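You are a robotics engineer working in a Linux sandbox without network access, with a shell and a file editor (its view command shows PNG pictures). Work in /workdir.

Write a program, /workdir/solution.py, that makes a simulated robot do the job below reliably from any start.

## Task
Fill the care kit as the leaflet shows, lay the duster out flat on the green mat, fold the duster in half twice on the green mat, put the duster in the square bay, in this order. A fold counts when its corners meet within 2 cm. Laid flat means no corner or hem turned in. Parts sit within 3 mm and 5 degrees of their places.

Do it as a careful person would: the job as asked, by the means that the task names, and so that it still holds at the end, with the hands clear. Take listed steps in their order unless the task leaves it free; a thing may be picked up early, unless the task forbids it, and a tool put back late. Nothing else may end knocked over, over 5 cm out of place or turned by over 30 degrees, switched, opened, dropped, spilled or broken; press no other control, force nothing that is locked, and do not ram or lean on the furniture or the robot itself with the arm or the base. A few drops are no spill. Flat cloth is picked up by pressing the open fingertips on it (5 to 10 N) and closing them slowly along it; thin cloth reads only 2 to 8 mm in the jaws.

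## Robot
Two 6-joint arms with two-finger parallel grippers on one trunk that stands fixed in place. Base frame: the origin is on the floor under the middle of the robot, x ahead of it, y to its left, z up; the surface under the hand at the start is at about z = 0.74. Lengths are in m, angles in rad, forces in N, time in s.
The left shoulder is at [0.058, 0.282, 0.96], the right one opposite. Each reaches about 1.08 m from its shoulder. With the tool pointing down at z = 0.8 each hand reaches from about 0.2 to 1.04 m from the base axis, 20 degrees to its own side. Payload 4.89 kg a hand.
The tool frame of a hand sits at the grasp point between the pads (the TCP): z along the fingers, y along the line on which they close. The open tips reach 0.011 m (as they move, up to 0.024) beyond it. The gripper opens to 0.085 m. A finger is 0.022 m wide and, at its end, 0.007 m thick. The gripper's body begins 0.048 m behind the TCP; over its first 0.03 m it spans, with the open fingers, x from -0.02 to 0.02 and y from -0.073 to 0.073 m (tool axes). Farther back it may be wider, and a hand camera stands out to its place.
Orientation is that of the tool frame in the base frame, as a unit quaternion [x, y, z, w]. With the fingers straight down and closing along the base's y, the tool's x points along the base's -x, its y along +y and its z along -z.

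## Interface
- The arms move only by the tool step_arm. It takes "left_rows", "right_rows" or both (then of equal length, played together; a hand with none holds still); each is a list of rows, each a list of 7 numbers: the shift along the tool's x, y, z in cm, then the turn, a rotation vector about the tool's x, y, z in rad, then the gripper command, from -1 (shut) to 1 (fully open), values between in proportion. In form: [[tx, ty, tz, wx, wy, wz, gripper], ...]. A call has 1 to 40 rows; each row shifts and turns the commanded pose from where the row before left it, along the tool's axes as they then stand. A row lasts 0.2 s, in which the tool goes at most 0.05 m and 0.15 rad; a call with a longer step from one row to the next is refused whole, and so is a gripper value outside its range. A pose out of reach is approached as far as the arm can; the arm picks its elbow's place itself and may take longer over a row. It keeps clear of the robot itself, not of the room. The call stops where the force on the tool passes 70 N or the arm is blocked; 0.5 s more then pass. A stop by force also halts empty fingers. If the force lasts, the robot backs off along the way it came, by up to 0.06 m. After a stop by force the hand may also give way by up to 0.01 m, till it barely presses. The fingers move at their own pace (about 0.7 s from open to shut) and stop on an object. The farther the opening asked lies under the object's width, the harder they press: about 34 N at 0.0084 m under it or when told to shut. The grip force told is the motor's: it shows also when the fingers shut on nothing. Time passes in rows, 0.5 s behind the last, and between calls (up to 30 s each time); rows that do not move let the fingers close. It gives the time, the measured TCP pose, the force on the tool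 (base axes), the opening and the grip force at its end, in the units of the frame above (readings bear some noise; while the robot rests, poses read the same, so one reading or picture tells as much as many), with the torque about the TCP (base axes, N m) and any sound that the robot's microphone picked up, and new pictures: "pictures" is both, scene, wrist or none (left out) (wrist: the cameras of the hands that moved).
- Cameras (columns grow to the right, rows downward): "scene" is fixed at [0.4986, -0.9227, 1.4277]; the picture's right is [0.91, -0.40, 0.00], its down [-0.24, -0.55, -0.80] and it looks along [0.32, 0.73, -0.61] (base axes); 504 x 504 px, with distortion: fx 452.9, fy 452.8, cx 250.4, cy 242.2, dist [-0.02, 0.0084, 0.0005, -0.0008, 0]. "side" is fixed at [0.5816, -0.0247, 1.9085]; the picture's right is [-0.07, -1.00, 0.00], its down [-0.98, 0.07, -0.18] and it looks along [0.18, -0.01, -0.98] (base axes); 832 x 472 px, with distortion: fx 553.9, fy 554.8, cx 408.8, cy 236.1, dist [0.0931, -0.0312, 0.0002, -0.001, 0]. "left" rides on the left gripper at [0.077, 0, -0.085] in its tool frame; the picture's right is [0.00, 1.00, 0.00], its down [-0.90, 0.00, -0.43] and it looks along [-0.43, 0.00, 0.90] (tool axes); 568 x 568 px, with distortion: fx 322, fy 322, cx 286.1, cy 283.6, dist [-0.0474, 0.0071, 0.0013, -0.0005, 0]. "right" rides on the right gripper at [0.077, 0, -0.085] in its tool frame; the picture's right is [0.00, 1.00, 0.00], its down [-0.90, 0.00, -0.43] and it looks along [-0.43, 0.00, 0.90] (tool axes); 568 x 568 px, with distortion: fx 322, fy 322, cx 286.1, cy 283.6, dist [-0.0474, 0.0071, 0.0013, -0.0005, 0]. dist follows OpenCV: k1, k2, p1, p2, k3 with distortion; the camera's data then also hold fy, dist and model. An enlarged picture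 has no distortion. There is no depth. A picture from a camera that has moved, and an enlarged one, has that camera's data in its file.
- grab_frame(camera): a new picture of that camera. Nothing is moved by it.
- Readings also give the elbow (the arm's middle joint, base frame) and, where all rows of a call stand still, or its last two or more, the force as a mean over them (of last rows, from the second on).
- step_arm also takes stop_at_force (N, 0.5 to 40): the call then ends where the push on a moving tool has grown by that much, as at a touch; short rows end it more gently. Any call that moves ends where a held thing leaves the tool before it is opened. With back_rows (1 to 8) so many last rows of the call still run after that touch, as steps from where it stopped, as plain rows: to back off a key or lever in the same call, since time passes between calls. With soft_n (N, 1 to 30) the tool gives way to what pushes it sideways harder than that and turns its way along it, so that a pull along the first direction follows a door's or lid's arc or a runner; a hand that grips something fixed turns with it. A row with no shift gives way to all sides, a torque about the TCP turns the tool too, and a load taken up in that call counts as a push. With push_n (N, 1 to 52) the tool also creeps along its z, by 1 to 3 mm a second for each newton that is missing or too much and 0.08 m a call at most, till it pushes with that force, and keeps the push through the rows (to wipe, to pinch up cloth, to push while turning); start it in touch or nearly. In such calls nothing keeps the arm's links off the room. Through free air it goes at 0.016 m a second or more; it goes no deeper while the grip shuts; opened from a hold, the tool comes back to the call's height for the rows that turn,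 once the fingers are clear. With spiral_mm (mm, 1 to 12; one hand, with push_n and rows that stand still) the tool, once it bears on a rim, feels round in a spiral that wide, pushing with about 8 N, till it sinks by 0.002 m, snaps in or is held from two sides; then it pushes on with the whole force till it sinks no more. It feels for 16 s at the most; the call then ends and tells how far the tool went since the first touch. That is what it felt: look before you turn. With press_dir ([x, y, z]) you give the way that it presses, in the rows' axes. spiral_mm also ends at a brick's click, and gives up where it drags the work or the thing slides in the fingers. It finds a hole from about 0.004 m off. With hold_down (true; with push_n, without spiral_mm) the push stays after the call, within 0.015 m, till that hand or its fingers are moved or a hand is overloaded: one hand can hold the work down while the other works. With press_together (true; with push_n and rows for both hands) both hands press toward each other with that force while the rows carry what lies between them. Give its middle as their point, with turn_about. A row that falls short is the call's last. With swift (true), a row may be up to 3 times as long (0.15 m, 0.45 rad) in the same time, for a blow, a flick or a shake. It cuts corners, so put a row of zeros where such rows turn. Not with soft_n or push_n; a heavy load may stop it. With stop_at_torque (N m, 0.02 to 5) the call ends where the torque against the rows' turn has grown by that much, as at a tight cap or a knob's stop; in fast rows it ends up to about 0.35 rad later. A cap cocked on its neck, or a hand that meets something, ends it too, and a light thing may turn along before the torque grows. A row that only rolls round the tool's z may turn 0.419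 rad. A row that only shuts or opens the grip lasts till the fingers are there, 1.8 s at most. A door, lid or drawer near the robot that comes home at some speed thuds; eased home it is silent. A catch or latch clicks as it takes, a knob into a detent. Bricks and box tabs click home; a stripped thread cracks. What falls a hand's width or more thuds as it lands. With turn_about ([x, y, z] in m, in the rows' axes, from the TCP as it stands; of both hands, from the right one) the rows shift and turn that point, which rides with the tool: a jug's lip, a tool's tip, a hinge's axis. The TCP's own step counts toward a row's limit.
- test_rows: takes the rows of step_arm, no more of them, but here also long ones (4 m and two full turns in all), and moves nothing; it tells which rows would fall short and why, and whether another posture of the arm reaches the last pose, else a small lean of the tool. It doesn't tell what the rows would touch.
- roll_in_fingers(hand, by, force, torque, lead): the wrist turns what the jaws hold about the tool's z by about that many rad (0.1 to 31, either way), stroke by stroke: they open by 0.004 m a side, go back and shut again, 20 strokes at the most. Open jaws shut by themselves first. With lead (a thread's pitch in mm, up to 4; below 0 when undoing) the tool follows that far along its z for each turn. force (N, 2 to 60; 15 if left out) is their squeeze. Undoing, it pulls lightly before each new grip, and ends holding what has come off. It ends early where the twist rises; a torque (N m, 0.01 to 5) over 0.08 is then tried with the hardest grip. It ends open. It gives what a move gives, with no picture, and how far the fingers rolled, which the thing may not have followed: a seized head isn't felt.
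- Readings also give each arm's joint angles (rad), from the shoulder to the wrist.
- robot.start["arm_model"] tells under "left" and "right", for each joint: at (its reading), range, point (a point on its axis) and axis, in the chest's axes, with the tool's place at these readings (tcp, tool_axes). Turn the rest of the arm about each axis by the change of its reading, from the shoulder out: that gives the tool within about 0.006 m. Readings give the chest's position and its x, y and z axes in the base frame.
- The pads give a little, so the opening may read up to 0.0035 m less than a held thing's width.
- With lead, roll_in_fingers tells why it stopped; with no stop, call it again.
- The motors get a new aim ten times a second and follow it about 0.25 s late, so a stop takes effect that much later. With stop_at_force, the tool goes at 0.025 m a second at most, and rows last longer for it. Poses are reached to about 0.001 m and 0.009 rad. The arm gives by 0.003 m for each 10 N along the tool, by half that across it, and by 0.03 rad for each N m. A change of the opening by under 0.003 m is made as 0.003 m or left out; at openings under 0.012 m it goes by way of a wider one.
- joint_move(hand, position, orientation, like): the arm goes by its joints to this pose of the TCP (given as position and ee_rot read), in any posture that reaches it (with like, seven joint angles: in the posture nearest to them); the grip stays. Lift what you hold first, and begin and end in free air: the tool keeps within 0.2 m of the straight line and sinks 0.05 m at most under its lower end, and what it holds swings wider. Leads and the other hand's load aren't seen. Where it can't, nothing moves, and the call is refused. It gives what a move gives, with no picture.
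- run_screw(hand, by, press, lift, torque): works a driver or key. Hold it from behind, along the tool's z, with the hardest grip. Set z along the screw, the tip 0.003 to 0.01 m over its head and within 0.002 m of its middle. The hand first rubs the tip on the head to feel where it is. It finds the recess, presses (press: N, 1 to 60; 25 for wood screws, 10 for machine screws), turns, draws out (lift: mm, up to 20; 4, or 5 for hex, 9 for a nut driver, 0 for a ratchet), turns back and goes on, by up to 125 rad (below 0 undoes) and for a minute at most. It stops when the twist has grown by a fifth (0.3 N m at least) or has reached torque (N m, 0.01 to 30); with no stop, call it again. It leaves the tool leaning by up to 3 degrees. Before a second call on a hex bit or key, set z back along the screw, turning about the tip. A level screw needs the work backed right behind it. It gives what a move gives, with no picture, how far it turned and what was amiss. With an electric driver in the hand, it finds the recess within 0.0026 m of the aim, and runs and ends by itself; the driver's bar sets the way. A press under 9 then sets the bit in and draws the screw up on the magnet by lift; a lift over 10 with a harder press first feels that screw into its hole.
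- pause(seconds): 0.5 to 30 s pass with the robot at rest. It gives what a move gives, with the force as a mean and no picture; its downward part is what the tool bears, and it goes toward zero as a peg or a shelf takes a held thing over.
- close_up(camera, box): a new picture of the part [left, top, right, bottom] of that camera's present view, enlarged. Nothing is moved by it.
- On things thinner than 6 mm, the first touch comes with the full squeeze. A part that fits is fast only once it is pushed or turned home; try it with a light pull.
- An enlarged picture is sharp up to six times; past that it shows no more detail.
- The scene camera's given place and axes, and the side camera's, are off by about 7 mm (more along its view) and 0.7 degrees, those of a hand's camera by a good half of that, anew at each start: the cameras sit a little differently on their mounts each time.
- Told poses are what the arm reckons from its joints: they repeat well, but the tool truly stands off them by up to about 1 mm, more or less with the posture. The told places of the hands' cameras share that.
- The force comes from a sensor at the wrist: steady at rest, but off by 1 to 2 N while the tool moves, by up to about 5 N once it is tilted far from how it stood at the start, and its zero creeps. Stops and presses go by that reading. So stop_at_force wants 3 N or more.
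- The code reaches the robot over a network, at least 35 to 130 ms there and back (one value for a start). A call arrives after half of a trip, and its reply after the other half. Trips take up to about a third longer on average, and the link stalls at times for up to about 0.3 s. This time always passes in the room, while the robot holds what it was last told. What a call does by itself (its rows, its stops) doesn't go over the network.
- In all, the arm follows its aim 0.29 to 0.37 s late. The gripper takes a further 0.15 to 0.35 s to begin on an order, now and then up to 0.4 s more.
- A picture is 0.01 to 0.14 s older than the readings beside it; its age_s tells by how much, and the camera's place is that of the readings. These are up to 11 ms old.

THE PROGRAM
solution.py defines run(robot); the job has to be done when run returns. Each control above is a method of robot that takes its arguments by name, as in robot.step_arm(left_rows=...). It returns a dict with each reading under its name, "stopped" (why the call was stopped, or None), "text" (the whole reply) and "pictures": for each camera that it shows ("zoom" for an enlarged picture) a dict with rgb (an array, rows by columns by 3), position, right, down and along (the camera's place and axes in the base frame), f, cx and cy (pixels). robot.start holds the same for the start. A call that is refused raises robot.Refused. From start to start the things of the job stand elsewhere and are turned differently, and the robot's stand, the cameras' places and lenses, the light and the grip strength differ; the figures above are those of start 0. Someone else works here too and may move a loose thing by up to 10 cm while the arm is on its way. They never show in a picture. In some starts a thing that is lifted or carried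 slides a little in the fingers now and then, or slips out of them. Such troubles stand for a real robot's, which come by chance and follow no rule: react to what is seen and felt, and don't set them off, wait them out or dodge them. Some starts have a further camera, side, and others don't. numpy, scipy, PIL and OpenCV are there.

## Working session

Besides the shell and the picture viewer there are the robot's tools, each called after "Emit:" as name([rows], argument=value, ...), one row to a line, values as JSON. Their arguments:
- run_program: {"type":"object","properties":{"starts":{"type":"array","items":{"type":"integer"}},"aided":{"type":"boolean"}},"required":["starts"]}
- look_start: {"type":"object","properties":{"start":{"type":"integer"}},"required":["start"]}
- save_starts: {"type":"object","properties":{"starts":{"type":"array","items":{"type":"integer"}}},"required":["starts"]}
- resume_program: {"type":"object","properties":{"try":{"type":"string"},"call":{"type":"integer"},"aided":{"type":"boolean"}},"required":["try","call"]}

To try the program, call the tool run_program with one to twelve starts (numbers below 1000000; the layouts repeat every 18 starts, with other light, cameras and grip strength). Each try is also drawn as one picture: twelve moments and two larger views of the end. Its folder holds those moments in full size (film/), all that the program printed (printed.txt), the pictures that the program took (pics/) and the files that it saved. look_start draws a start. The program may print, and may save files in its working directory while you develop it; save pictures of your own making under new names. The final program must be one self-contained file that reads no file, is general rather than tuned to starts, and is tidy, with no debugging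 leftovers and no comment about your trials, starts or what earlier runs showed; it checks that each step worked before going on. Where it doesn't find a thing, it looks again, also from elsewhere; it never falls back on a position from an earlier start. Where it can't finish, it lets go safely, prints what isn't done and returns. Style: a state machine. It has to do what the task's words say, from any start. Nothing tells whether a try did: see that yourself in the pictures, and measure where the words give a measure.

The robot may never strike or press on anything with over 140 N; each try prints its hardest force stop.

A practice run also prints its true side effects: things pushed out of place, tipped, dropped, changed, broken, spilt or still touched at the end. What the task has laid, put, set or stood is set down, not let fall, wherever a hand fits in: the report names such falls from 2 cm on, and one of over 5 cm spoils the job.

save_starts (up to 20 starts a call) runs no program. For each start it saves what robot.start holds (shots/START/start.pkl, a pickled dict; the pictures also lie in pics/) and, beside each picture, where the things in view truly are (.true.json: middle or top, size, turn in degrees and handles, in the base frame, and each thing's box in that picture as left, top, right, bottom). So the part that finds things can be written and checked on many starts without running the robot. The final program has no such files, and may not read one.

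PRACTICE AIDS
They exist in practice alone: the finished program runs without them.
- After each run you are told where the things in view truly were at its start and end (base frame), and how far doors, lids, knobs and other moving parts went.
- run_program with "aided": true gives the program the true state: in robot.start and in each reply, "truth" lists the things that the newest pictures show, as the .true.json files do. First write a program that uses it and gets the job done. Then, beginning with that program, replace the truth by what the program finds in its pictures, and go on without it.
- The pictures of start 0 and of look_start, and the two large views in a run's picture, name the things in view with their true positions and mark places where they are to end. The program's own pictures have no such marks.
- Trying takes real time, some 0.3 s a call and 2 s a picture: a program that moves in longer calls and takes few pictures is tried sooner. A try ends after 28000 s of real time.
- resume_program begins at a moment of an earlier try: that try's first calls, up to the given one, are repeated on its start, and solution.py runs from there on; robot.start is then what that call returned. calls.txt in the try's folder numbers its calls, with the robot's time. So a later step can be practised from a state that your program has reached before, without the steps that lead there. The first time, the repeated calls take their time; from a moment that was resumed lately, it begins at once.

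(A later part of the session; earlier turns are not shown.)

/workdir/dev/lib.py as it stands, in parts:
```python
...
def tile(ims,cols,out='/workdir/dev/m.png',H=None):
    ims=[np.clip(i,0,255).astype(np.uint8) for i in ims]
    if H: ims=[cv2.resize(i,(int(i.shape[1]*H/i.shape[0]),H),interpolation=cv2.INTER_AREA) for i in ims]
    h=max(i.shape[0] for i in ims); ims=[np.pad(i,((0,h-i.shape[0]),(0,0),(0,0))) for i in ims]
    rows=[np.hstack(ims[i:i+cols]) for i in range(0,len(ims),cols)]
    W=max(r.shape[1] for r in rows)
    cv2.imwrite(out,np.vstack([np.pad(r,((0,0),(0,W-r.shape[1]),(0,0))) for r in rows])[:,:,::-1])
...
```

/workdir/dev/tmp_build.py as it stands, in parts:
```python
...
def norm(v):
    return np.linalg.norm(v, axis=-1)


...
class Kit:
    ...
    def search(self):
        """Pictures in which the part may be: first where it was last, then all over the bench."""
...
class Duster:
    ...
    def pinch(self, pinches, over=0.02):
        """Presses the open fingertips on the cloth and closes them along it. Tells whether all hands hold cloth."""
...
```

```bash
cd /workdir; python3 dev/ops.py 074; python3 dev/offs.py 074; for d in runs/074_*; do echo $d $(grep -h "^far_curls\|^measure_hold\|^ridges\|VERDICT" $d/log.txt | sed 's/() ->//'); done
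```

```text
start120 [0:0.27] corner [1:0.44] hem [2:0.47] hem [3:0.48] hem [4:0.83] smooth [5:0.94 291x289 c[3,4,11,7] z 1 0 0 11] brush_ [6:0.94 291x289 c[4,4,7,6] z 1 0 0 12] [7:0.94 290x289 c[4,5,6,8] z 2 0 0 12] stretc [8:0.49 146x294 F1 3D16 xy16 z 6 1 0 0] [9:0.49 297x146 F1 3D17 xy17 z 6 1 0 0] turn_s fold_a [10:0.25 149x147 F2 3D21 xy19 z 1 9 9 0] pack [11:0.25 146x151 F2 3D24 xy21 z 7 16 17 5]

start121 [0:0.26] corner [1:0.31] hem [2:0.66] hem [3:0.92 283x292 c[3,1,1,0] z 14 5 0 1] smooth [4:0.96 292x293 c[4,2,2,4] z 14 4 0 4] [5:0.96 293x291 c[3,5,3,1] z 9 4 0 5] stretc [6:0.50 148x296 F1 3D16 xy4 z 16 6 0 0] [7:0.50 297x148 F1 3D19 xy7 z 18 6 0 0] turn_s fold_a [8:0.25 147x149 F2 3D20 xy10 z 14 17 20 0] pack [9:0.25 148x146 F2 3D9 xy9 z 8 8 11 5]

start122 [0:0.25] corner-FAIL [1:0.28] corner [2:0.37] hem [3:0.45] hem [4:0.65] hem [5:0.94 286x294 c[4,4,1,9] z 0 0 3 0] smooth [6:0.96 292x292 c[2,4,2,2] z 1 0 3 1] [7:0.96 291x293 c[5,2,5,3] z 2 0 2 2] stretc [8:0.50 147x299 F1 3D4 xy4 z 5 3 0 3] [9:0.50 299x147 F1 3D5 xy5 z 6 3 0 3] turn_s fold_a [10:0.33]

start123 [0:0.23] corner [1:0.30] hem [2:0.48] hem [3:0.95 288x294 c[14,0,2,1] z 16 13 0 2] smooth [4:0.96 293x292 c[14,4,5,2] z 16 13 2 4] brush_ [5:0.96 294x292 c[11,2,4,2] z 15 13 2 4] untuck [6:0.97 295x293 c[10,4,3,2] z 14 13 1 5] brush_ [7:0.97 295x293 c[11,4,3,2] z 13 13 1 5] hem [8:0.96 292x294 c[6,2,1,1] z 14 14 5 4] smooth [9:0.96 294x293 c[11,3,4,2] z 12 14 1 6] brush_ [10:0.97 294x293 c[10,4,3,2] z 12 14 1 6] untuck [11:0.97 295x294 c[11,5,3,2] z 13 14 0 6] brush_ [12:0.97 295x293 c[11,5,3,2] z 13 14 0 6] hem [13:0.96 293x293 c[9,4,1,1] z 15 14 8 3] smooth [14:0.96 294x292 c[10,1,3,1] z 14 14 7 6] brush_ [15:0.96 293x293 c[9,1,3,2] z 15 14 7 6] [16:0.96 293x292 c[9,2,1,2] z 12 13 0 5] stretc [17:0.50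 149x297 F1 3D18 xy10 z 14 16 1 0] [18:0.50 299x149 F1 3D19 xy11 z 15 16 1 0] turn_s fold_a [19:0.25 147x149 F2 3D12 xy4 z 1 3 12 0] pack [20:0.25 149x147 F2 3D8 xy5 z 6 7 13 5]

start124 [0:0.27] corner [1:0.45] hem [2:0.54] hem [3:0.87 280x285 c[6,3,3] z 3 0 0 0] smooth [4:0.95 291x292 c[3,3,4,1] z 11 0 0 0] [5:0.96 292x291 c[3,4,5,1] z 3 0 0 0] stretc [6:0.49 147x298 F1 3D10 xy10 z 0 1 1 0] [7:0.49 298x147 F1 3D9 xy9 z 0 1 1 0] turn_s fold_a [8:0.25 149x148 F2 3D16 xy16 z 0 1 4 7] pack [9:0.25 146x151 F2 3D27 xy27 z 5 5 9 11]

start125 [0:0.24] corner [1:0.44] hem [2:0.46] hem [3:0.85 292x268 c[3,5,2] z 3 0 0 2] hem [4:0.40] hem [5:0.31] hem [6:0.65] corner [7:0.39] hem-FAIL [8:0.39] hem [9:0.47] hem-FAIL [10:0.49] hem [11:0.91 288x288 c[7,10,1,1] z 1 17 11 0] smooth [12:0.95 291x291 c[8,4,1,4] z 2 12 10 0] [13:0.94 291x287 c[7,4,1,7] z 2 11 9 0] stretc [14:0.49 147x296 F1 3D18 xy15 z 0 10 10 3] [15:0.50 297x148 F1 3D17 xy14 z 0 11 10 3] turn_s fold_a [16:0.25 146x148 F2 3D15 xy15 z 0 3 2 9] pack [17:0.25 147x148 F2 3D16 xy16 z 5 7 8 12]

start126 [0:0.17] corner [1:0.37] hem [2:0.48] hem-FAIL [3:0.54] hem [4:0.87 280x285 c[3,4,1,23] z 0 1 3 0] smooth [5:0.93 289x287 c[0,4,2,2] z 0 1 4 0] [6:0.93 289x285 c[1,6,1,3] z 0 0 4 0] stretc [7:0.48 146x291 F1 3D6 xy6 z 1 1 0 2] [8:0.48 292x145 F1 3D6 xy6 z 1 0 0 2] turn_s fold_a [9:0.24 147x145 F2 3D13 xy12 z 8 9 0 2] pack [10:0.24 146x146 F2 3D10 xy8 z 13 14 5 6]

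start127 [0:0.18] corner [1:0.32] hem-FAIL [2:0.35] hem [3:0.40] hem [4:0.48] hem [5:0.49] hem [6:0.46] hem [7:0.50] corner [8:0.36] hem [9:0.42] hem [10:0.45] hem [11:0.46] hem [12:0.91 287x286 c[1,5,13,9] z 6 14 9 0] smooth [13:0.96 292x294 c[1,3,3,8] z 5 10 8 0] [14:0.95 291x292 c[5,1,4,4] z 3 13 2 0] stretc [15:0.49 147x296 F1 3D8 xy7 z 0 0 1 7] [16:0.49 296x147 F1 3D9 xy6 z 0 0 1 7] turn_s fold_a [17:0.25 147x149 F2 3D13 xy10 z 13 0 1 5] pack [18:0.25 146x148 F2 3D15 xy9 z 20 5 6 12]

start128 [0:0.22] corner [1:0.45] hem [2:0.45] hem [3:0.93 290x288 c[4,1,1,3] z 9 0 0 0] smooth [4:0.95 292x290 c[2,3,3,1] z 5 0 0 0] [5:0.95 293x289 c[5,0,3,2] z 6 0 0 0] stretc [6:0.50 148x297 F1 3D6 xy6 z 4 0 0 9] [7:0.51 300x150 F1 3D5 xy4 z 6 0 0 10] turn_s fold_a [8:0.25 146x149 F2 3D9 xy5 z 3 11 10 7] pack [9:0.25 148x147 F2 3D11 xy9 z 6 14 15 10]

start129 [0:0.18] corner [1:0.33] hem [2:0.27] hem-FAIL [3:0.29] corner [4:0.33] hem [5:0.45] hem [6:0.72] hem [7:0.94 288x290 c[4,3,1,10] z 9 8 0 10] smooth [8:0.95 293x289 c[4,5,4,1] z 8 9 2 9] [9:0.95 292x289 c[3,6,2,5] z 7 9 0 9] stretc turn_r [10:0.95 291x290 c[4,4,6,0] z 7 9 0 9] [11:0.96 292x291 c[4,6,4,3] z 5 9 0 10] stretc turn_r [12:0.92 288x286 c[2,5,6,5] z 6 9 0 9] hem [13:0.94 286x293 c[2,5,3,6] z 6 11 0 12] smooth [14:0.96 293x290 c[3,2,6,5] z 6 11 2 12] [15:0.96 292x291 c[2,6,7,5] z 6 10 0 8] stretc [16:0.49 148x295 F1 3D11 xy8 z 8 0 3 13] [17:0.49 294x146 F1 3D12 xy8 z 9 0 2 12] turn_s fold_a [18:0.25 148x150 F2 3D10 xy10 z 3 0 9 2] pack [19:0.25 149x147 F2 3D11 xy10 z 8 5 14 6]

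start130 [0:0.20] corner [1:0.37] hem [2:0.42] hem [3:0.93 288x288 c[11,2,2,2] z 6 7 17 0] smooth [4:0.96 293x291 c[10,7,1,1] z 4 1 17 1] brush_ [5:0.95 289x292 c[15,9,2,1] z 2 0 17 1] hem [6:0.92 282x294 c[9,4,11,1] z 5 9 15 0] smooth [7:0.97 294x293 c[10,7,3,1] z 5 9 15 2] brush_ [8:0.97 294x292 c[6,8,3,2] z 5 8 15 2] [9:0.96 293x292 c[6,4,2,4] z 4 7 8 3] stretc [10:0.50 148x299 F1 3D12 xy8 z 4 9 0 0] [11:0.50 299x148 F1 3D12 xy8 z 4 9 0 0] turn_s fold_a [12:0.25 149x147 F2 3D18 xy18 z 6 4 0 13] pack [13:0.25 147x150 F2 3D15 xy14 z 13 10 5 20]

start131 [0:0.27] corner [1:0.32] hem [2:0.72] hem [3:0.95 289x292 c[3,4,7,4] z 0 3 29 1] smooth [4:0.96 294x291 c[2,3,9,3] z 0 5 17 1] brush_ [5:0.96 294x291 c[1,3,6,2] z 0 5 13 1] [6:0.96 294x291 c[5,2,5,4] z 0 4 12 2] stretc turn_r [7:0.95 292x291 c[3,4,3,6] z 0 3 9 2] [8:0.96 293x291 c[3,4,5,3] z 0 4 6 1] stretc [9:0.50 148x296 F1 3D9 xy3 z 3 0 9 4] [10:0.50 298x149 F1 3D10 xy5 z 3 0 9 4] turn_s fold_a [11:0.25 148x148 F2 3D7 xy6 z 4 0 2 3] pack [12:0.25 148x147 F2 3D8 xy7 z 9 5 6 7]

120 10 pac strip 297.0 146.0 box 149.0 147.0 flaw 1 far [1, -3, 1] [-1, 3, 0] near [17, -4, 9] [4, 5, 9] shift [11.  1.]  pack
120 11 bay strip 297.0 146.0 box 146.0 151.0 flaw 2 far [3, -3, 7] [-3, 3, 5] near [18, -3, 17] [9, 3, 16] shift [13.  0.]  check_all
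121 8 pac strip 297.0 148.0 box 147.0 149.0 flaw 2 far [1, 2, 0] [-1, -2, 14] near [-2, 2, 20] [-6, 7, 17] shift [-4.  5.]  pack
121 9 bay strip 297.0 148.0 box 148.0 146.0 flaw 5 far [-2, 1, 5] [2, -1, 8] near [-5, 6, 11] [-3, 8, 8] shift [-4.  7.]  check_all
122 10 pac strip 299.0 147.0 box 190.0 151.0 flaw 5 far [2, 1, 2] [-2, -1, 1] near [86, 7, 11] [89, 7, 0] shift [88.  7.]  start_over
123 19 pac strip 299.0 149.0 box 147.0 149.0 flaw 3 far [2, -1, 1] [-2, 1, 0] near [2, -1, 12] [0, -3, 3] shift [ 1. -2.]  pack
123 20 bay strip 299.0 149.0 box 149.0 147.0 flaw 2 far [2, -1, 6] [-2, 1, 5] near [1, 1, 13] [1, 0, 7] shift [1. 0.]  check_all
124 8 pac strip 298.0 147.0 box 149.0 148.0 flaw 3 far [4, -2, 0] [-4, 2, 1] near [12, -3, 4] [1, -2, 7] shift [ 6. -3.]  pack
124 9 bay strip 298.0 147.0 box 146.0 151.0 flaw 4 far [2, -2, 5] [-2, 2, 5] near [12, -5, 9] [-15, 3, 11] shift [-2. -1.]  check_all
125 16 pac strip 297.0 148.0 box 146.0 148.0 flaw 2 far [6, 0, 0] [-6, 0, 3] near [7, 8, 2] [-4, 2, 9] shift [2. 5.]  pack
125 17 bay strip 297.0 148.0 box 147.0 148.0 flaw 2 far [4, 0, 5] [-4, 0, 7] near [10, 9, 8] [-1, 3, 12] shift [4. 6.]  check_all
126 9 pac strip 292.0 145.0 box 147.0 145.0 flaw 2 far [3, 1, 0] [-3, -1, 2] near [9, -3, 8] [-2, -3, 9] shift [ 3. -3.]  pack
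126 10 bay strip 292.0 145.0 box 146.0 146.0 flaw 3 far [1, 1, 5] [-1, -1, 6] near [7, -3, 13] [-1, -2, 14] shift [ 3. -3.]  check_all
127 17 pac strip 296.0 147.0 box 147.0 149.0 flaw 2 far [2, 2, 1] [-2, -2, 0] near [-4, 1, 13] [-7, -4, 5] shift [-6. -2.]  pack
127 18 bay strip 296.0 147.0 box 146.0 148.0 flaw 2 far [2, 3, 6] [-2, -3, 5] near [-5, 0, 20] [-5, -4, 12] shift [-5. -2.]  check_all
128 8 pac strip 300.0 150.0 box 146.0 149.0 flaw 2 far [1, 0, 3] [-1, 0, 7] near [2, -4, 10] [-3, -2, 11] shift [-1. -3.]  pack
128 9 bay strip 300.0 150.0 box 148.0 147.0 flaw 2 far [0, 0, 6] [0, 0, 10] near [3, -6, 15] [-6, -3, 14] shift [-1. -4.]  check_all
129 18 pac strip 294.0 146.0 box 148.0 150.0 flaw 2 far [0, -3, 3] [0, 3, 0] near [-3, 5, 9] [0, 7, 2] shift [-2.  6.]  pack
129 19 bay strip 294.0 146.0 box 149.0 147.0 flaw 3 far [1, -2, 8] [-1, 2, 5] near [-4, 6, 14] [-1, 8, 6] shift [-2.  7.]  check_all
130 12 pac strip 299.0 148.0 box 149.0 147.0 flaw 1 far [2, -1, 0] [-2, 1, 4] near [16, 4, 6] [2, -2, 13] shift [9. 1.]  pack
130 13 bay strip 299.0 148.0 box 147.0 150.0 flaw 2 far [1, -1, 5] [-1, 1, 10] near [13, 4, 13] [2, 0, 20] shift [8. 2.]  check_all
131 11 pac strip 298.0 149.0 box 148.0 148.0 flaw 2 far [1, 0, 2] [-1, 0, 0] near [5, -1, 4] [3, -1, 3] shift [ 4. -1.]  pack
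131 12 bay strip 298.0 149.0 box 148.0 147.0 flaw 2 far [2, 0, 6] [-2, 0, 5] near [5, 0, 9] [5, -1, 7] shift [ 5. -1.]  check_all
runs/074_start120 far_curls (0.01023,0.0003576) ridges 0 VERDICT True measure_hold (0.01899,-0.001237) ridges 0 VERDICT True ridges 1e-06 VERDICT True
runs/074_start121 far_curls (0.004001,0.00177) ridges 9.3e-05 VERDICT True measure_hold (0.02367,0.002039) ridges 0 VERDICT True ridges 0 VERDICT True
runs/074_start122 far_curls (0.001925,0.00206) ridges 3e-06 VERDICT True measure_hold (0.02422,0.003068) VERDICT False
runs/074_start123 far_curls (0.007141,0.002736) ridges 4.3e-05 VERDICT True measure_hold (0.02304,-0.003242) ridges 0 VERDICT True ridges 0 VERDICT True
runs/074_start124 far_curls (0.002826,0.001749) ridges 0 VERDICT True measure_hold (0.02427,-0.004351) ridges 0 VERDICT True ridges 0.000109 VERDICT True
runs/074_start125 far_curls (0.001222,0.003724) ridges 3.5e-05 VERDICT True measure_hold (0.02652,0.004454) ridges 0 VERDICT True ridges 0 VERDICT True
runs/074_start126 far_curls (0.0003718,0.002649) ridges 0 VERDICT True measure_hold (0.02187,0.001601) ridges 0 VERDICT True ridges 0 VERDICT True
runs/074_start127 far_curls (0.00339,0.007812) ridges 0 VERDICT True measure_hold (0.0268,-0.001034) ridges 0 VERDICT True ridges 0 VERDICT True
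runs/074_start128 far_curls (0.01301,0.004628) ridges 0 VERDICT True measure_hold (0.02816,-0.005941) ridges 0 VERDICT True ridges 0 VERDICT True
runs/074_start129 far_curls (0.007359,0.009241) far_curls (0.006703,0.008988) far_curls (0.009478,0.003444) ridges 0 VERDICT True measure_hold (0.01956,0.0004314) ridges 0 VERDICT True ridges 0 VERDICT True
runs/074_start130 far_curls (0.004486,0.008608) ridges 2e-06 VERDICT True measure_hold (0.02379,-0.0002856) ridges 0 VERDICT True ridges 0 VERDICT True
runs/074_start131 far_curls (0.01328,0.006008) far_curls (0.004669,0.002121) ridges 0 VERDICT True measure_hold (0.02068,-0.002777) ridges 0 VERDICT True ridges 0 VERDICT True
```

```bash
cd /workdir; python3 - <<'EOF'
exec(open('/workdir/dev/lib.py').read())
ims=[]
for s in range(120,132):
    F=sorted(glob.glob('/workdir/runs/074_start%d/z*.png'%s)); ims+=[cv2.imread(f)[:,:,::-1] for f in F]+[np.zeros((300,300,3))]*(2-len(F))
tile(ims,6,H=320)
EOF
grep -n "turn_strip" -A40 runs/074_start122/log.txt | cut -c1-230
```

```text
485:check_strip() -> turn_strip
486:   #334 t=778/1700 travel<rest<turn_strip  r[0.6197, -0.4102, 0.9796] F[0.1, 0.1, 0.3] w85.1 
487:   #335 t=782/1705 travel<slide<turn_strip  l[0.6966, -0.0084, 0.782] F[0.7, -0.4, 0.3] w79.9 
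488:   #336 t=784/1713 slide<turn_strip {'stop_at_force': 3} l[0.6965, -0.009, 0.7551] F[0.5, 0.1, 1.6] w79.9 STOP stopped in row 8 (left hand): the force on the tool changed by as much as was asked; the c
489:   #337 t=789/1732 slide<turn_strip {'push_n': 4} l[0.7653, -0.0692, 0.7549] F[0.1, 1.2, 5.0] w80.5 
490:   #338 t=790/1735 slide<turn_strip  l[0.7649, -0.0692, 0.8132] F[0.7, -0.2, -0.1] w79.9 
491-   #339 t=794/1739 travel<rest<make_room<look  l[0.6206, 0.3903, 0.9781] F[0.6, -0.3, -0.1] w79.9 
492-   #340 t=798/1743 travel<look<look_at<find  r[0.7649, -0.0905, 1.0699] F[0.0, -0.2, 0.2] w85.1 
493-   #341 pic right tin[0.883, -0.253, 0.758] brush[0.883, -0.31, 0.761] bottle[0.883, -0.357, 0.784] slicker[0.882, -0.398, 0.776] tray[0.78, -0.318, 0.751] [[0.913, -0.135, 0.747], [0.91, -0.139, 0.744], [0.617, -0.139, 0.741]
494-SHAPE 9  area 0.496 open 0.51 top 0.757 box [0.7659, -0.0695, 0.0034] [299.0, 147.0] flaw 3 cuts [3, 6, 6, 9] D [6, 4, 293, 293, 296, 290] corners [[0.913, -0.135, 0.747], [0.91, -0.139, 0.744], [0.617, -0.139, 0.741], [0.62, 
495:turn_strip() -> fold_again
496-   #342 t=800/1746 travel<rest<feed_into_jaws  l[0.6202, 0.3895, 0.98] F[0.7, -0.3, 0.1] w79.9 
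497-   #343 t=805/1751 travel<feed_into_jaws<fold_again  r[0.5327, -0.067, 0.7574] F[1.6, 0.7, 1.4] w35.6 
498-   #344 t=807/1754 feed_into_jaws<fold_again {'stop_at_force': 4} r[0.552, -0.0686, 0.757] F[1.0, 0.4, 1.2] w35.6 
499-   #345 t=808/1755 feed_into_jaws<fold_again  r[0.5528, -0.0694, 0.7571] F[1.4, 0.7, 1.3] w35.6 
500-   #346 t=814/1760 travel<slide<feed_into_jaws  l[0.6866, -0.071, 0.7841] F[0.6, -0.1, 0.2] w79.9 
501-   #347 t=816/1764 slide<feed_into_jaws<fold_again {'stop_at_force': 3} l[0.6888, -0.07, 0.7553] F[0.2, -0.1, 1.6] w79.9 STOP stopped in row 8 (left hand): the force on the tool changed by as much as was asked; the c
502-   #348 t=819/1774 slide<feed_into_jaws<fold_again {'push_n': 4} l[0.6159, -0.0698, 0.755] F[2.0, -0.4, 3.2] w80.5 
503-   #349 t=821/1778 slide<feed_into_jaws<fold_again  l[0.6159, -0.0691, 0.8139] F[0.4, 0.0, -0.4] w79.9 
504-   #350 t=822/1783 feed_into_jaws<fold_again  r[0.5505, -0.0691, 0.7449] F[1.6, 0.5, 1.1] w11.5 
505-   #351 t=828/1799 feed_into_jaws<fold_again  r[0.5505, -0.0691, 0.7449] F[1.8, 0.4, 1.5] w3.6 
506-   #352 t=830/1805 follow<feed_into_jaws<fold_again  r[0.5418, -0.0688, 0.745] F[2.2, 0.3, 1.2] w3.6 
507-feed_into_jaws() -> True
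508-   #353 t=835/1828 travel<measure_hold<fold_again  l[0.715, -0.1428, 0.9589] F[0.4, -0.2, 0.0] w84.8 
509-   #354 pic left tin[0.883, -0.253, 0.758] brush[0.883, -0.31, 0.761] bottle[0.883, -0.357, 0.784] slicker[0.882, -0.398, 0.776] tray[0.78, -0.318, 0.751] [[0.834, -0.138, 0.747], [0.831, -0.141, 0.744], [0.55, -0.125, 0.718],
510-measure_hold() -> (0.02422,0.003068)
511-   #355 t=840/1848 travel<rest<fold_again  l[0.6205, 0.3891, 0.9783] F[0.6, -0.6, 0.1] w84.8 
512-   #356 t=848/1889 follow<fold_again  r[0.7682, -0.0702, 0.7725] F[0.2, -0.2, 0.5] w3.6 
513-   #357 t=849/1895 loosen<fold_again  r[0.7681, -0.0702, 0.7726] F[0.1, 0.0, 0.4] w15.7 
514-   #358 t=851/1906 fold_again  r[0.7779, -0.0695, 0.8839] F[0.2, -0.5, -0.3] w15.7 
515-fold_again() -> check_packet
516-   #359 t=855/1915 travel<look<look_at<find  r[0.7286, -0.0894, 1.0697] F[0.4, -0.2, -0.3] w85.1 
517-   #360 pic right tin[0.883, -0.253, 0.758] brush[0.883, -0.31, 0.761] bottle[0.883, -0.357, 0.784] slicker[0.882, -0.398, 0.776] tray[0.78, -0.318, 0.751] [[0.784, -0.143, 0.743], [0.78, -0.146, 0.742], [0.868, -0.136, 0.752]
518-SHAPE 10  area 0.326 open 0.33 top 0.759 box [0.7764, -0.0694, 0.0125] [190.0, 151.0] flaw 5 cuts [4, 3, 6, 3] D [5, 11, 87, 89, 85, 92] corners [[0.784, -0.143, 0.743], [0.78, -0.146, 0.742], [0.868, -0.136, 0.752], [0.871, -
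519-VERDICT False
520-   #361 pic right tin[0.883, -0.253, 0.758] brush[0.883, -0.31, 0.761] bottle[0.883, -0.357, 0.784] slicker[0.882, -0.398, 0.776] tray[0.78, -0.318, 0.751] [[0.784, -0.143, 0.743], [0.78, -0.146, 0.742], [0.868, -0.136, 0.752]
521-ZOOM 122 False [[0.784, -0.143, 0.743], [0.78, -0.146, 0.742], [0.868, -0.136, 0.752], [0.871, -0.136, 0.741]]
522-check_packet() -> start_over
523-   #363 t=858/1922 travel<rest<withdraw  l[0.6197, 0.3894, 0.9802] F[0.8, -0.4, 0.3] w84.8 r[0.6208, -0.411, 0.9808] F[0.6, -0.1, 0.2] w85.1 
```

View /workdir/dev/m.png

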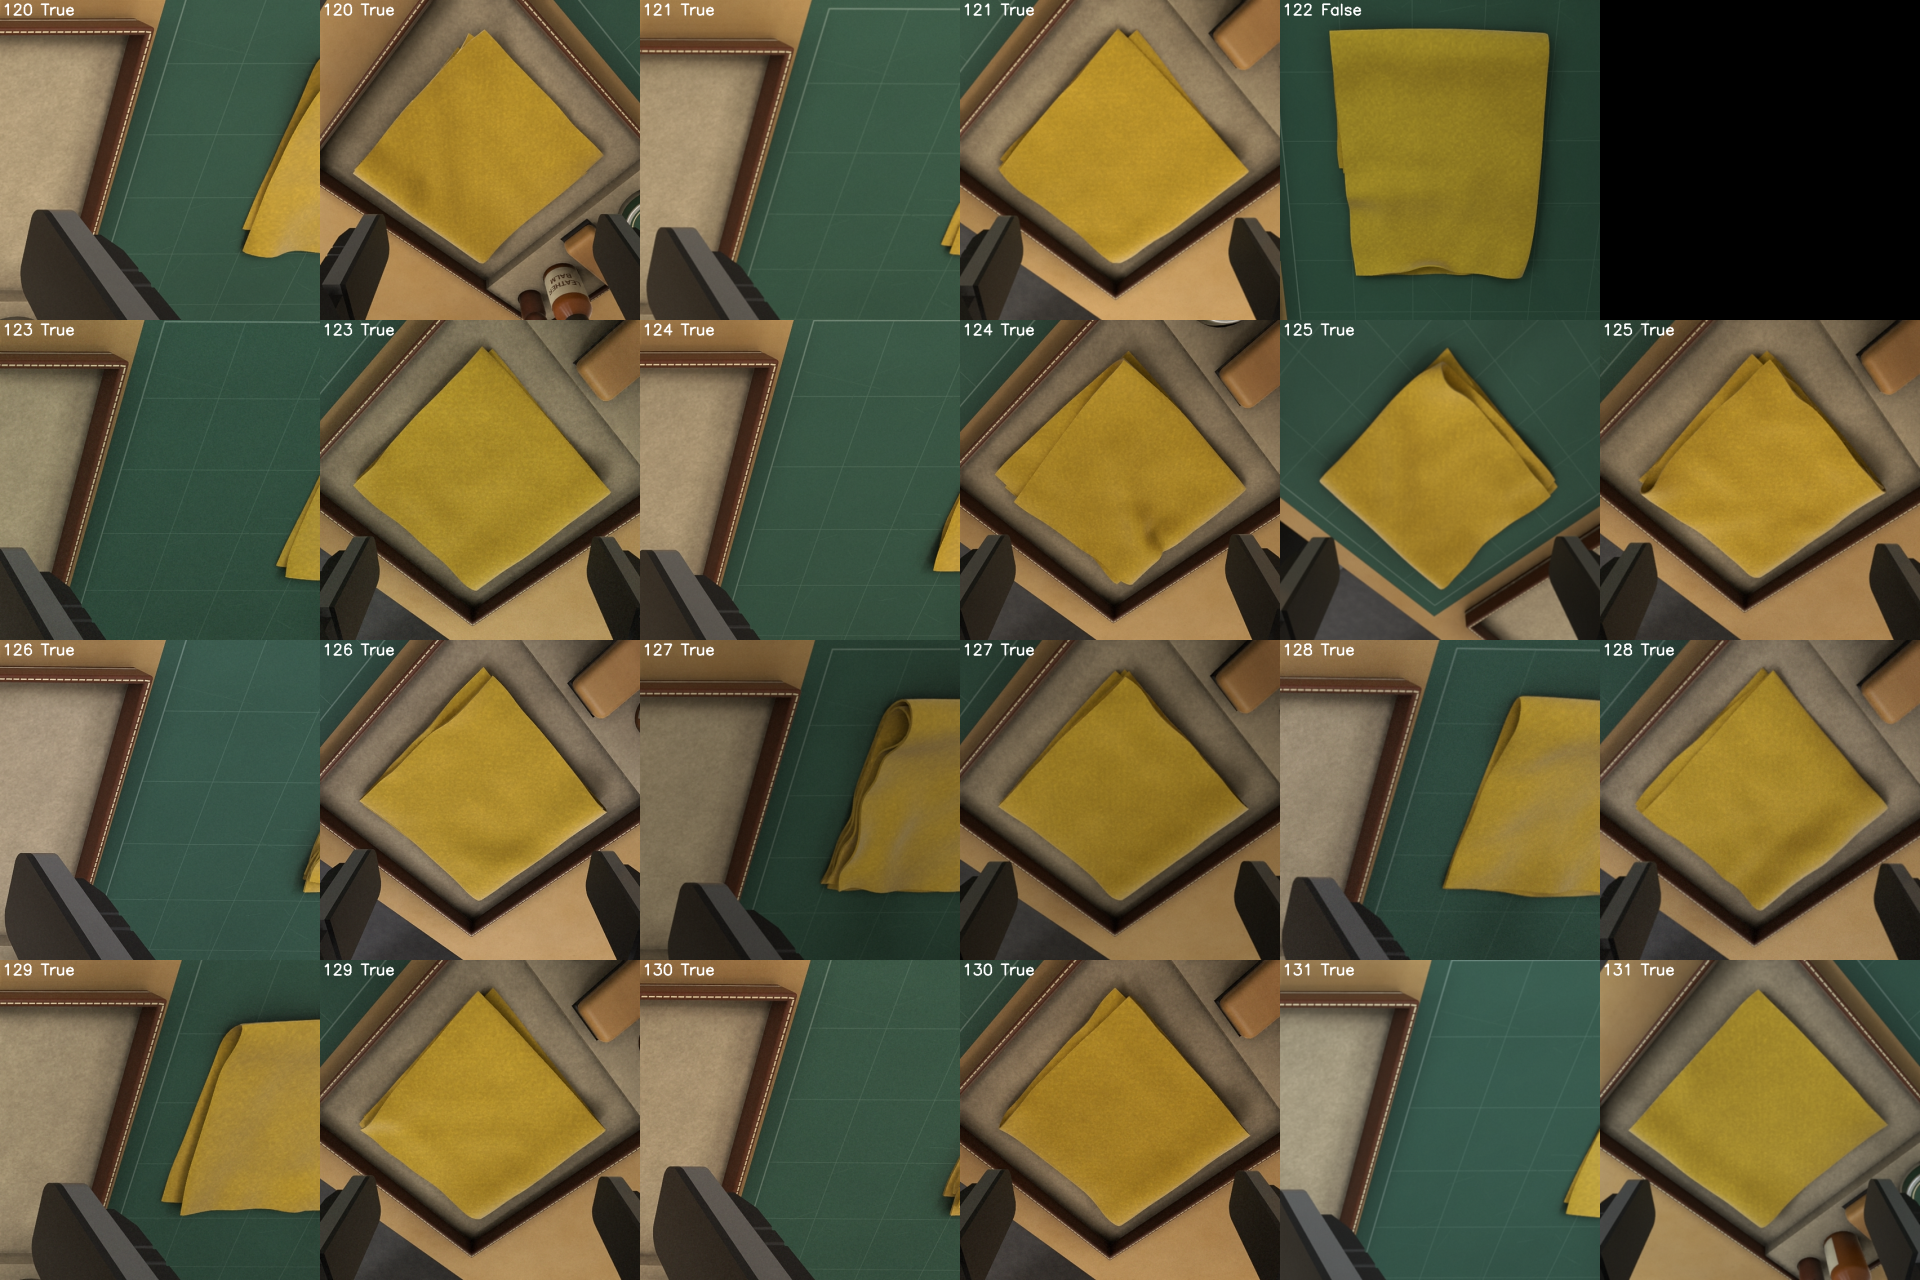

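```bash
cd /workdir; for d in runs/074_*; do echo $d $(grep -h "feed_into_jaws<\|follow<pack\|follow<fold_again\|slip_off<pack" $d/log.txt | grep " r\[" | grep -v "travel\|w3[56]" | sed 's/.*t=\([0-9]*\)\/.* w\([0-9.]*\).*/\1:\2/'); done; cat > dev/f1.py <<'EOF'
import re,sys,glob,ast
import numpy as np
np.set_printoptions(linewidth=200,suppress=True)
for run in sys.argv[1:]:
 for d in sorted(glob.glob('/workdir/runs/%s_*'%run),key=lambda d:int(d.split('start')[1])):
    L=open(d+'/log.txt').read().split('\n'); flat=last=None; P=None
    for l in L:
        if l.startswith('SHAPE'):
            K=np.array(ast.literal_eval(l.split('corners')[1].strip())); box=re.search(r'box (\[.*?\]) \[([\d.]+), ([\d.]+)\] flaw (\d+) cuts (\[.*?\])',l)
            if len(K): last=(K,ast.literal_eval(box.group(1)),float(box.group(2)),float(box.group(3)),box.group(4),box.group(5))
        if l.startswith('pinch('): P=l; flat=last
        if l.startswith('check_strip') and flat is not None and P:
            K0=flat[0]; pl=[np.array(ast.literal_eval(m)) for m in re.findall(r'(?:left|right):\((\[.*?\])',P)]; out=[]
            if len(pl)<2: continue
            for s,p in zip((1,-1),pl):
                ii=[i for i in np.argsort(-s*K0[:,1])[:2]]; ii.sort(key=lambda i:-K0[i,0]); far,near=ii
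                dl=(np.linalg.norm(K0[far,:2]-p)-np.linalg.norm(K0[near,:2]-p))*1000; dd=(last[0][far]-last[0][near])*1000
                out.append('%s len %.0f far-near %+.0f z0 %d,%d -> dx %+.0f dy(out) %+.0f dz %+.0f'%('LR'[s<0],1000*np.linalg.norm(K0[far,:2]-K0[near,:2]),dl,round(1000*(K0[far,2]-.741)),round(1000*(K0[near,2]-.741)),-dd[0],s*dd[1],dd[2]))
            print(d.split('start')[1],'yaw %+.3f'%flat[1][2],' | '.join(out),'| strip',last[2],last[3],last[4],last[5]); P=None
EOF
python3 dev/f1.py 060 061 074
```

```text
runs/074_start120 760:11.6 761:2.5 762:2.5 780:2.5 836:13.1 838:11.2 839:11.2 853:10.8 854:20.7 857:20.7
runs/074_start121 681:11.5 683:2.6 684:2.6 701:2.6 759:12.2 761:3.5 762:3.5 776:3.5 778:15.7 780:15.7
runs/074_start122 822:11.5 828:3.6 830:3.6 848:3.6
runs/074_start123 1309:12.0 1311:2.4 1312:2.4 1329:2.4 1389:11.5 1391:4.8 1392:4.8 1406:4.0 1408:16.0 1410:16.0
runs/074_start124 724:11.6 726:2.4 727:2.4 744:2.4 803:11.6 805:8.8 807:8.5 821:3.7 822:15.6 824:15.6
runs/074_start125 1045:11.5 1047:2.5 1048:2.5 1066:2.5 1136:11.2 1138:8.7 1139:8.7 1153:3.7 1154:15.5 1157:15.5
runs/074_start126 755:12.3 761:3.1 762:3.1 780:3.1 838:11.5 841:3.9 842:4.5 856:3.9 858:16.0 860:16.0
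runs/074_start127 1162:12.0 1164:2.4 1166:2.4 1184:2.4 1245:12.0 1247:4.0 1248:4.0 1262:3.6 1264:15.6 1266:15.6
runs/074_start128 717:12.2 718:2.6 720:2.6 737:2.6 798:12.8 801:9.9 802:9.9 816:7.0 818:17.3 820:17.3
runs/074_start129 1194:12.5 1196:2.4 1198:2.4 1215:2.4 1276:12.0 1282:4.8 1283:4.8 1297:4.8 1298:15.5 1301:15.5
runs/074_start130 955:12.0 957:2.4 958:2.4 976:2.4 1034:11.6 1040:4.0 1042:4.4 1056:4.0 1058:16.0 1060:16.0
runs/074_start131 1007:11.7 1009:2.4 1010:2.4 1027:2.4 1086:11.7 1089:3.9 1090:3.9 1104:3.6 1106:15.6 1108:15.6
97 yaw +0.038 L len 287 far-near -0 z0 7,0 -> dx +2 dy(out) +4 dz -2 | R len 287 far-near +1 z0 8,0 -> dx +3 dy(out) -4 dz +0 | strip 147.0 296.0 2 [3, 3, 3, 3]
99 yaw +0.043 L len 290 far-near -1 z0 0,0 -> dx -0 dy(out) +3 dz -2 | R len 291 far-near -2 z0 9,0 -> dx +2 dy(out) -1 dz -3 | strip 149.0 297.0 2 [3, 3, 3, 2]
100 yaw +0.025 L len 288 far-near +4 z0 0,8 -> dx +3 dy(out) +2 dz -9 | R len 295 far-near +5 z0 0,0 -> dx -0 dy(out) -3 dz -1 | strip 146.0 294.0 2 [4, 3, 2, 2]
101 yaw -0.004 L len 286 far-near +0 z0 4,15 -> dx -0 dy(out) +2 dz -16 | R len 291 far-near -3 z0 4,0 -> dx -3 dy(out) +4 dz -4 | strip 148.0 294.0 4 [3, 2, 2, 1]
102 yaw -0.001 L len 285 far-near +1 z0 0,1 -> dx +3 dy(out) +6 dz +0 | R len 291 far-near +4 z0 0,0 -> dx +4 dy(out) -4 dz -3 | strip 148.0 296.0 2 [3, 3, 3, 3]
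103 yaw +0.038 L len 283 far-near +9 z0 2,9 -> dx +8 dy(out) +2 dz -14 | R len 286 far-near -1 z0 7,0 -> dx +2 dy(out) -1 dz -7 | strip 148.0 291.0 4 [3, 3, 4, 2]
104 yaw -0.020 L len 293 far-near +1 z0 5,0 -> dx +2 dy(out) -1 dz -4 | R len 287 far-near +3 z0 2,7 -> dx +5 dy(out) +3 dz -5 | strip 148.0 296.0 3 [1, 2, 6, 3]
105 yaw +0.019 L len 284 far-near +2 z0 0,9 -> dx +4 dy(out) +3 dz -5 | R len 290 far-near +2 z0 0,0 -> dx +1 dy(out) +1 dz -1 | strip 148.0 292.0 3 [3, 3, 3, 4]
106 yaw -0.003 L len 290 far-near +1 z0 3,0 -> dx +1 dy(out) +1 dz -5 | R len 284 far-near -3 z0 18,1 -> dx +3 dy(out) -2 dz -2 | strip 148.0 295.0 2 [2, 3, 2, 2]
107 yaw +0.006 L len 292 far-near +1 z0 0,0 -> dx +2 dy(out) -2 dz -3 | R len 290 far-near -2 z0 0,0 -> dx +4 dy(out) +3 dz -1 | strip 148.0 296.0 2 [1, 3, 5, 2]
109 yaw -0.008 L len 293 far-near -1 z0 0,0 -> dx +1 dy(out) -1 dz -1 | R len 292 far-near -1 z0 3,0 -> dx +1 dy(out) +1 dz -2 | strip 147.0 295.0 2 [3, 3, 3, 3]
109 yaw +0.016 L len 286 far-near +5 z0 6,9 -> dx +14 dy(out) +4 dz -12 | R len 292 far-near +1 z0 7,0 -> dx +4 dy(out) +2 dz -2 | strip 144.0 293.0 8 [3, 4, 1, 3]
111 yaw -0.046 L len 287 far-near +5 z0 6,0 -> dx +2 dy(out) +2 dz -2 | R len 289 far-near +3 z0 1,0 -> dx +1 dy(out) +1 dz -1 | strip 148.0 295.0 2 [3, 2, 2, 4]
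111 yaw -0.017 L len 287 far-near -0 z0 4,8 -> dx +2 dy(out) -1 dz -8 | R len 284 far-near -3 z0 12,0 -> dx -7 dy(out) +1 dz +0 | strip 142.0 294.0 8 [3, 6, 2, 6]
113 yaw +0.036 L len 291 far-near -7 z0 4,2 -> dx -1 dy(out) +3 dz -3 | R len 293 far-near +1 z0 4,0 -> dx -0 dy(out) -2 dz -3 | strip 147.0 295.0 2 [2, 3, 2, 3]
113 yaw -0.047 L len 288 far-near +8 z0 5,0 -> dx +1 dy(out) -6 dz -2 | R len 294 far-near -2 z0 2,0 -> dx +3 dy(out) +7 dz -1 | strip 145.0 296.0 5 [2, 9, 3, 4]
115 yaw -0.001 L len 291 far-near -4 z0 0,9 -> dx +1 dy(out) +6 dz -11 | R len 292 far-near +1 z0 1,0 -> dx +1 dy(out) -4 dz +0 | strip 147.0 297.0 3 [5, 2, 5, 3]
115 yaw -0.015 L len 289 far-near +6 z0 0,0 -> dx +1 dy(out) -4 dz -3 | R len 293 far-near -7 z0 5,0 -> dx -1 dy(out) +6 dz -1 | strip 147.0 296.0 2 [2, 3, 5, 4]
117 yaw +0.004 L len 278 far-near +13 z0 3,4 -> dx +3 dy(out) +1 dz -6 | R len 284 far-near +2 z0 0,0 -> dx +3 dy(out) +11 dz +3 | strip 146.0 293.0 4 [3, 7, 6, 4]
117 yaw -0.041 L len 288 far-near +6 z0 11,2 -> dx +5 dy(out) -2 dz -4 | R len 293 far-near -5 z0 1,0 -> dx -0 dy(out) +7 dz -2 | strip 148.0 295.0 3 [1, 2, 2, 1]
119 yaw -0.010 L len 288 far-near -0 z0 0,0 -> dx +3 dy(out) -6 dz -1 | R len 292 far-near +0 z0 4,2 -> dx +1 dy(out) +3 dz -9 | strip 148.0 296.0 2 [3, 4, 3, 7]
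119 yaw +0.022 L len 289 far-near -2 z0 4,0 -> dx -0 dy(out) +7 dz -2 | R len 280 far-near +4 z0 8,0 -> dx +4 dy(out) -3 dz -3 | strip 148.0 294.0 3 [5, 3, 2, 1]
120 yaw -0.020 L len 285 far-near +2 z0 12,2 -> dx +5 dy(out) -4 dz -6 | R len 294 far-near -6 z0 0,0 -> dx -8 dy(out) +14 dz -1 | strip 146.0 294.0 3 [5, 3, 2, 3]
121 yaw +0.032 L len 289 far-near -9 z0 5,9 -> dx +4 dy(out) +2 dz -16 | R len 294 far-near +0 z0 0,4 -> dx -2 dy(out) +4 dz -6 | strip 148.0 296.0 3 [3, 4, 3, 3]
122 yaw +0.010 L len 288 far-near -4 z0 2,2 -> dx +2 dy(out) +3 dz -3 | R len 289 far-near +4 z0 0,2 -> dx +3 dy(out) -3 dz -2 | strip 147.0 299.0 3 [4, 5, 11, 4]
123 yaw +0.034 L len 287 far-near -4 z0 5,12 -> dx +5 dy(out) +0 dz -14 | R len 287 far-near +3 z0 0,13 -> dx +6 dy(out) +9 dz -15 | strip 149.0 297.0 2 [2, 3, 2, 4]
124 yaw +0.020 L len 292 far-near -6 z0 3,0 -> dx -4 dy(out) +10 dz -1 | R len 293 far-near +3 z0 0,0 -> dx +1 dy(out) -6 dz -1 | strip 147.0 298.0 3 [4, 1, 3, 2]
125 yaw -0.019 L len 290 far-near +10 z0 0,9 -> dx +10 dy(out) -7 dz -7 | R len 289 far-near +3 z0 2,11 -> dx +1 dy(out) +15 dz -10 | strip 147.0 296.0 5 [3, 3, 6, 9]
126 yaw -0.021 L len 291 far-near +1 z0 0,0 -> dx +1 dy(out) -6 dz +0 | R len 294 far-near -7 z0 4,0 -> dx -2 dy(out) +6 dz -2 | strip 146.0 291.0 3 [3, 5, 4, 4]
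127 yaw +0.043 L len 289 far-near -1 z0 3,0 -> dx -3 dy(out) +4 dz -7 | R len 280 far-near +5 z0 13,2 -> dx +6 dy(out) -4 dz -1 | strip 147.0 296.0 3 [6, 3, 3, 2]
128 yaw +0.006 L len 288 far-near -3 z0 6,0 -> dx -1 dy(out) +4 dz -5 | R len 292 far-near +5 z0 0,0 -> dx +5 dy(out) -4 dz +0 | strip 148.0 297.0 3 [3, 3, 3, 3]
129 yaw -0.027 L len 282 far-near -1 z0 10,6 -> dx +8 dy(out) -1 dz -8 | R len 292 far-near -5 z0 0,8 -> dx -2 dy(out) +5 dz -10 | strip 148.0 295.0 3 [4, 3, 5, 3]
130 yaw +0.004 L len 291 far-near +2 z0 3,4 -> dx +3 dy(out) -4 dz -4 | R len 289 far-near +5 z0 8,7 -> dx +3 dy(out) +8 dz -9 | strip 148.0 299.0 2 [4, 3, 8, 2]
131 yaw -0.028 L len 290 far-near -0 z0 4,6 -> dx +2 dy(out) -3 dz -9 | R len 294 far-near +1 z0 0,1 -> dx -0 dy(out) +3 dz -1 | strip 148.0 296.0 3 [4, 3, 2, 4]
```

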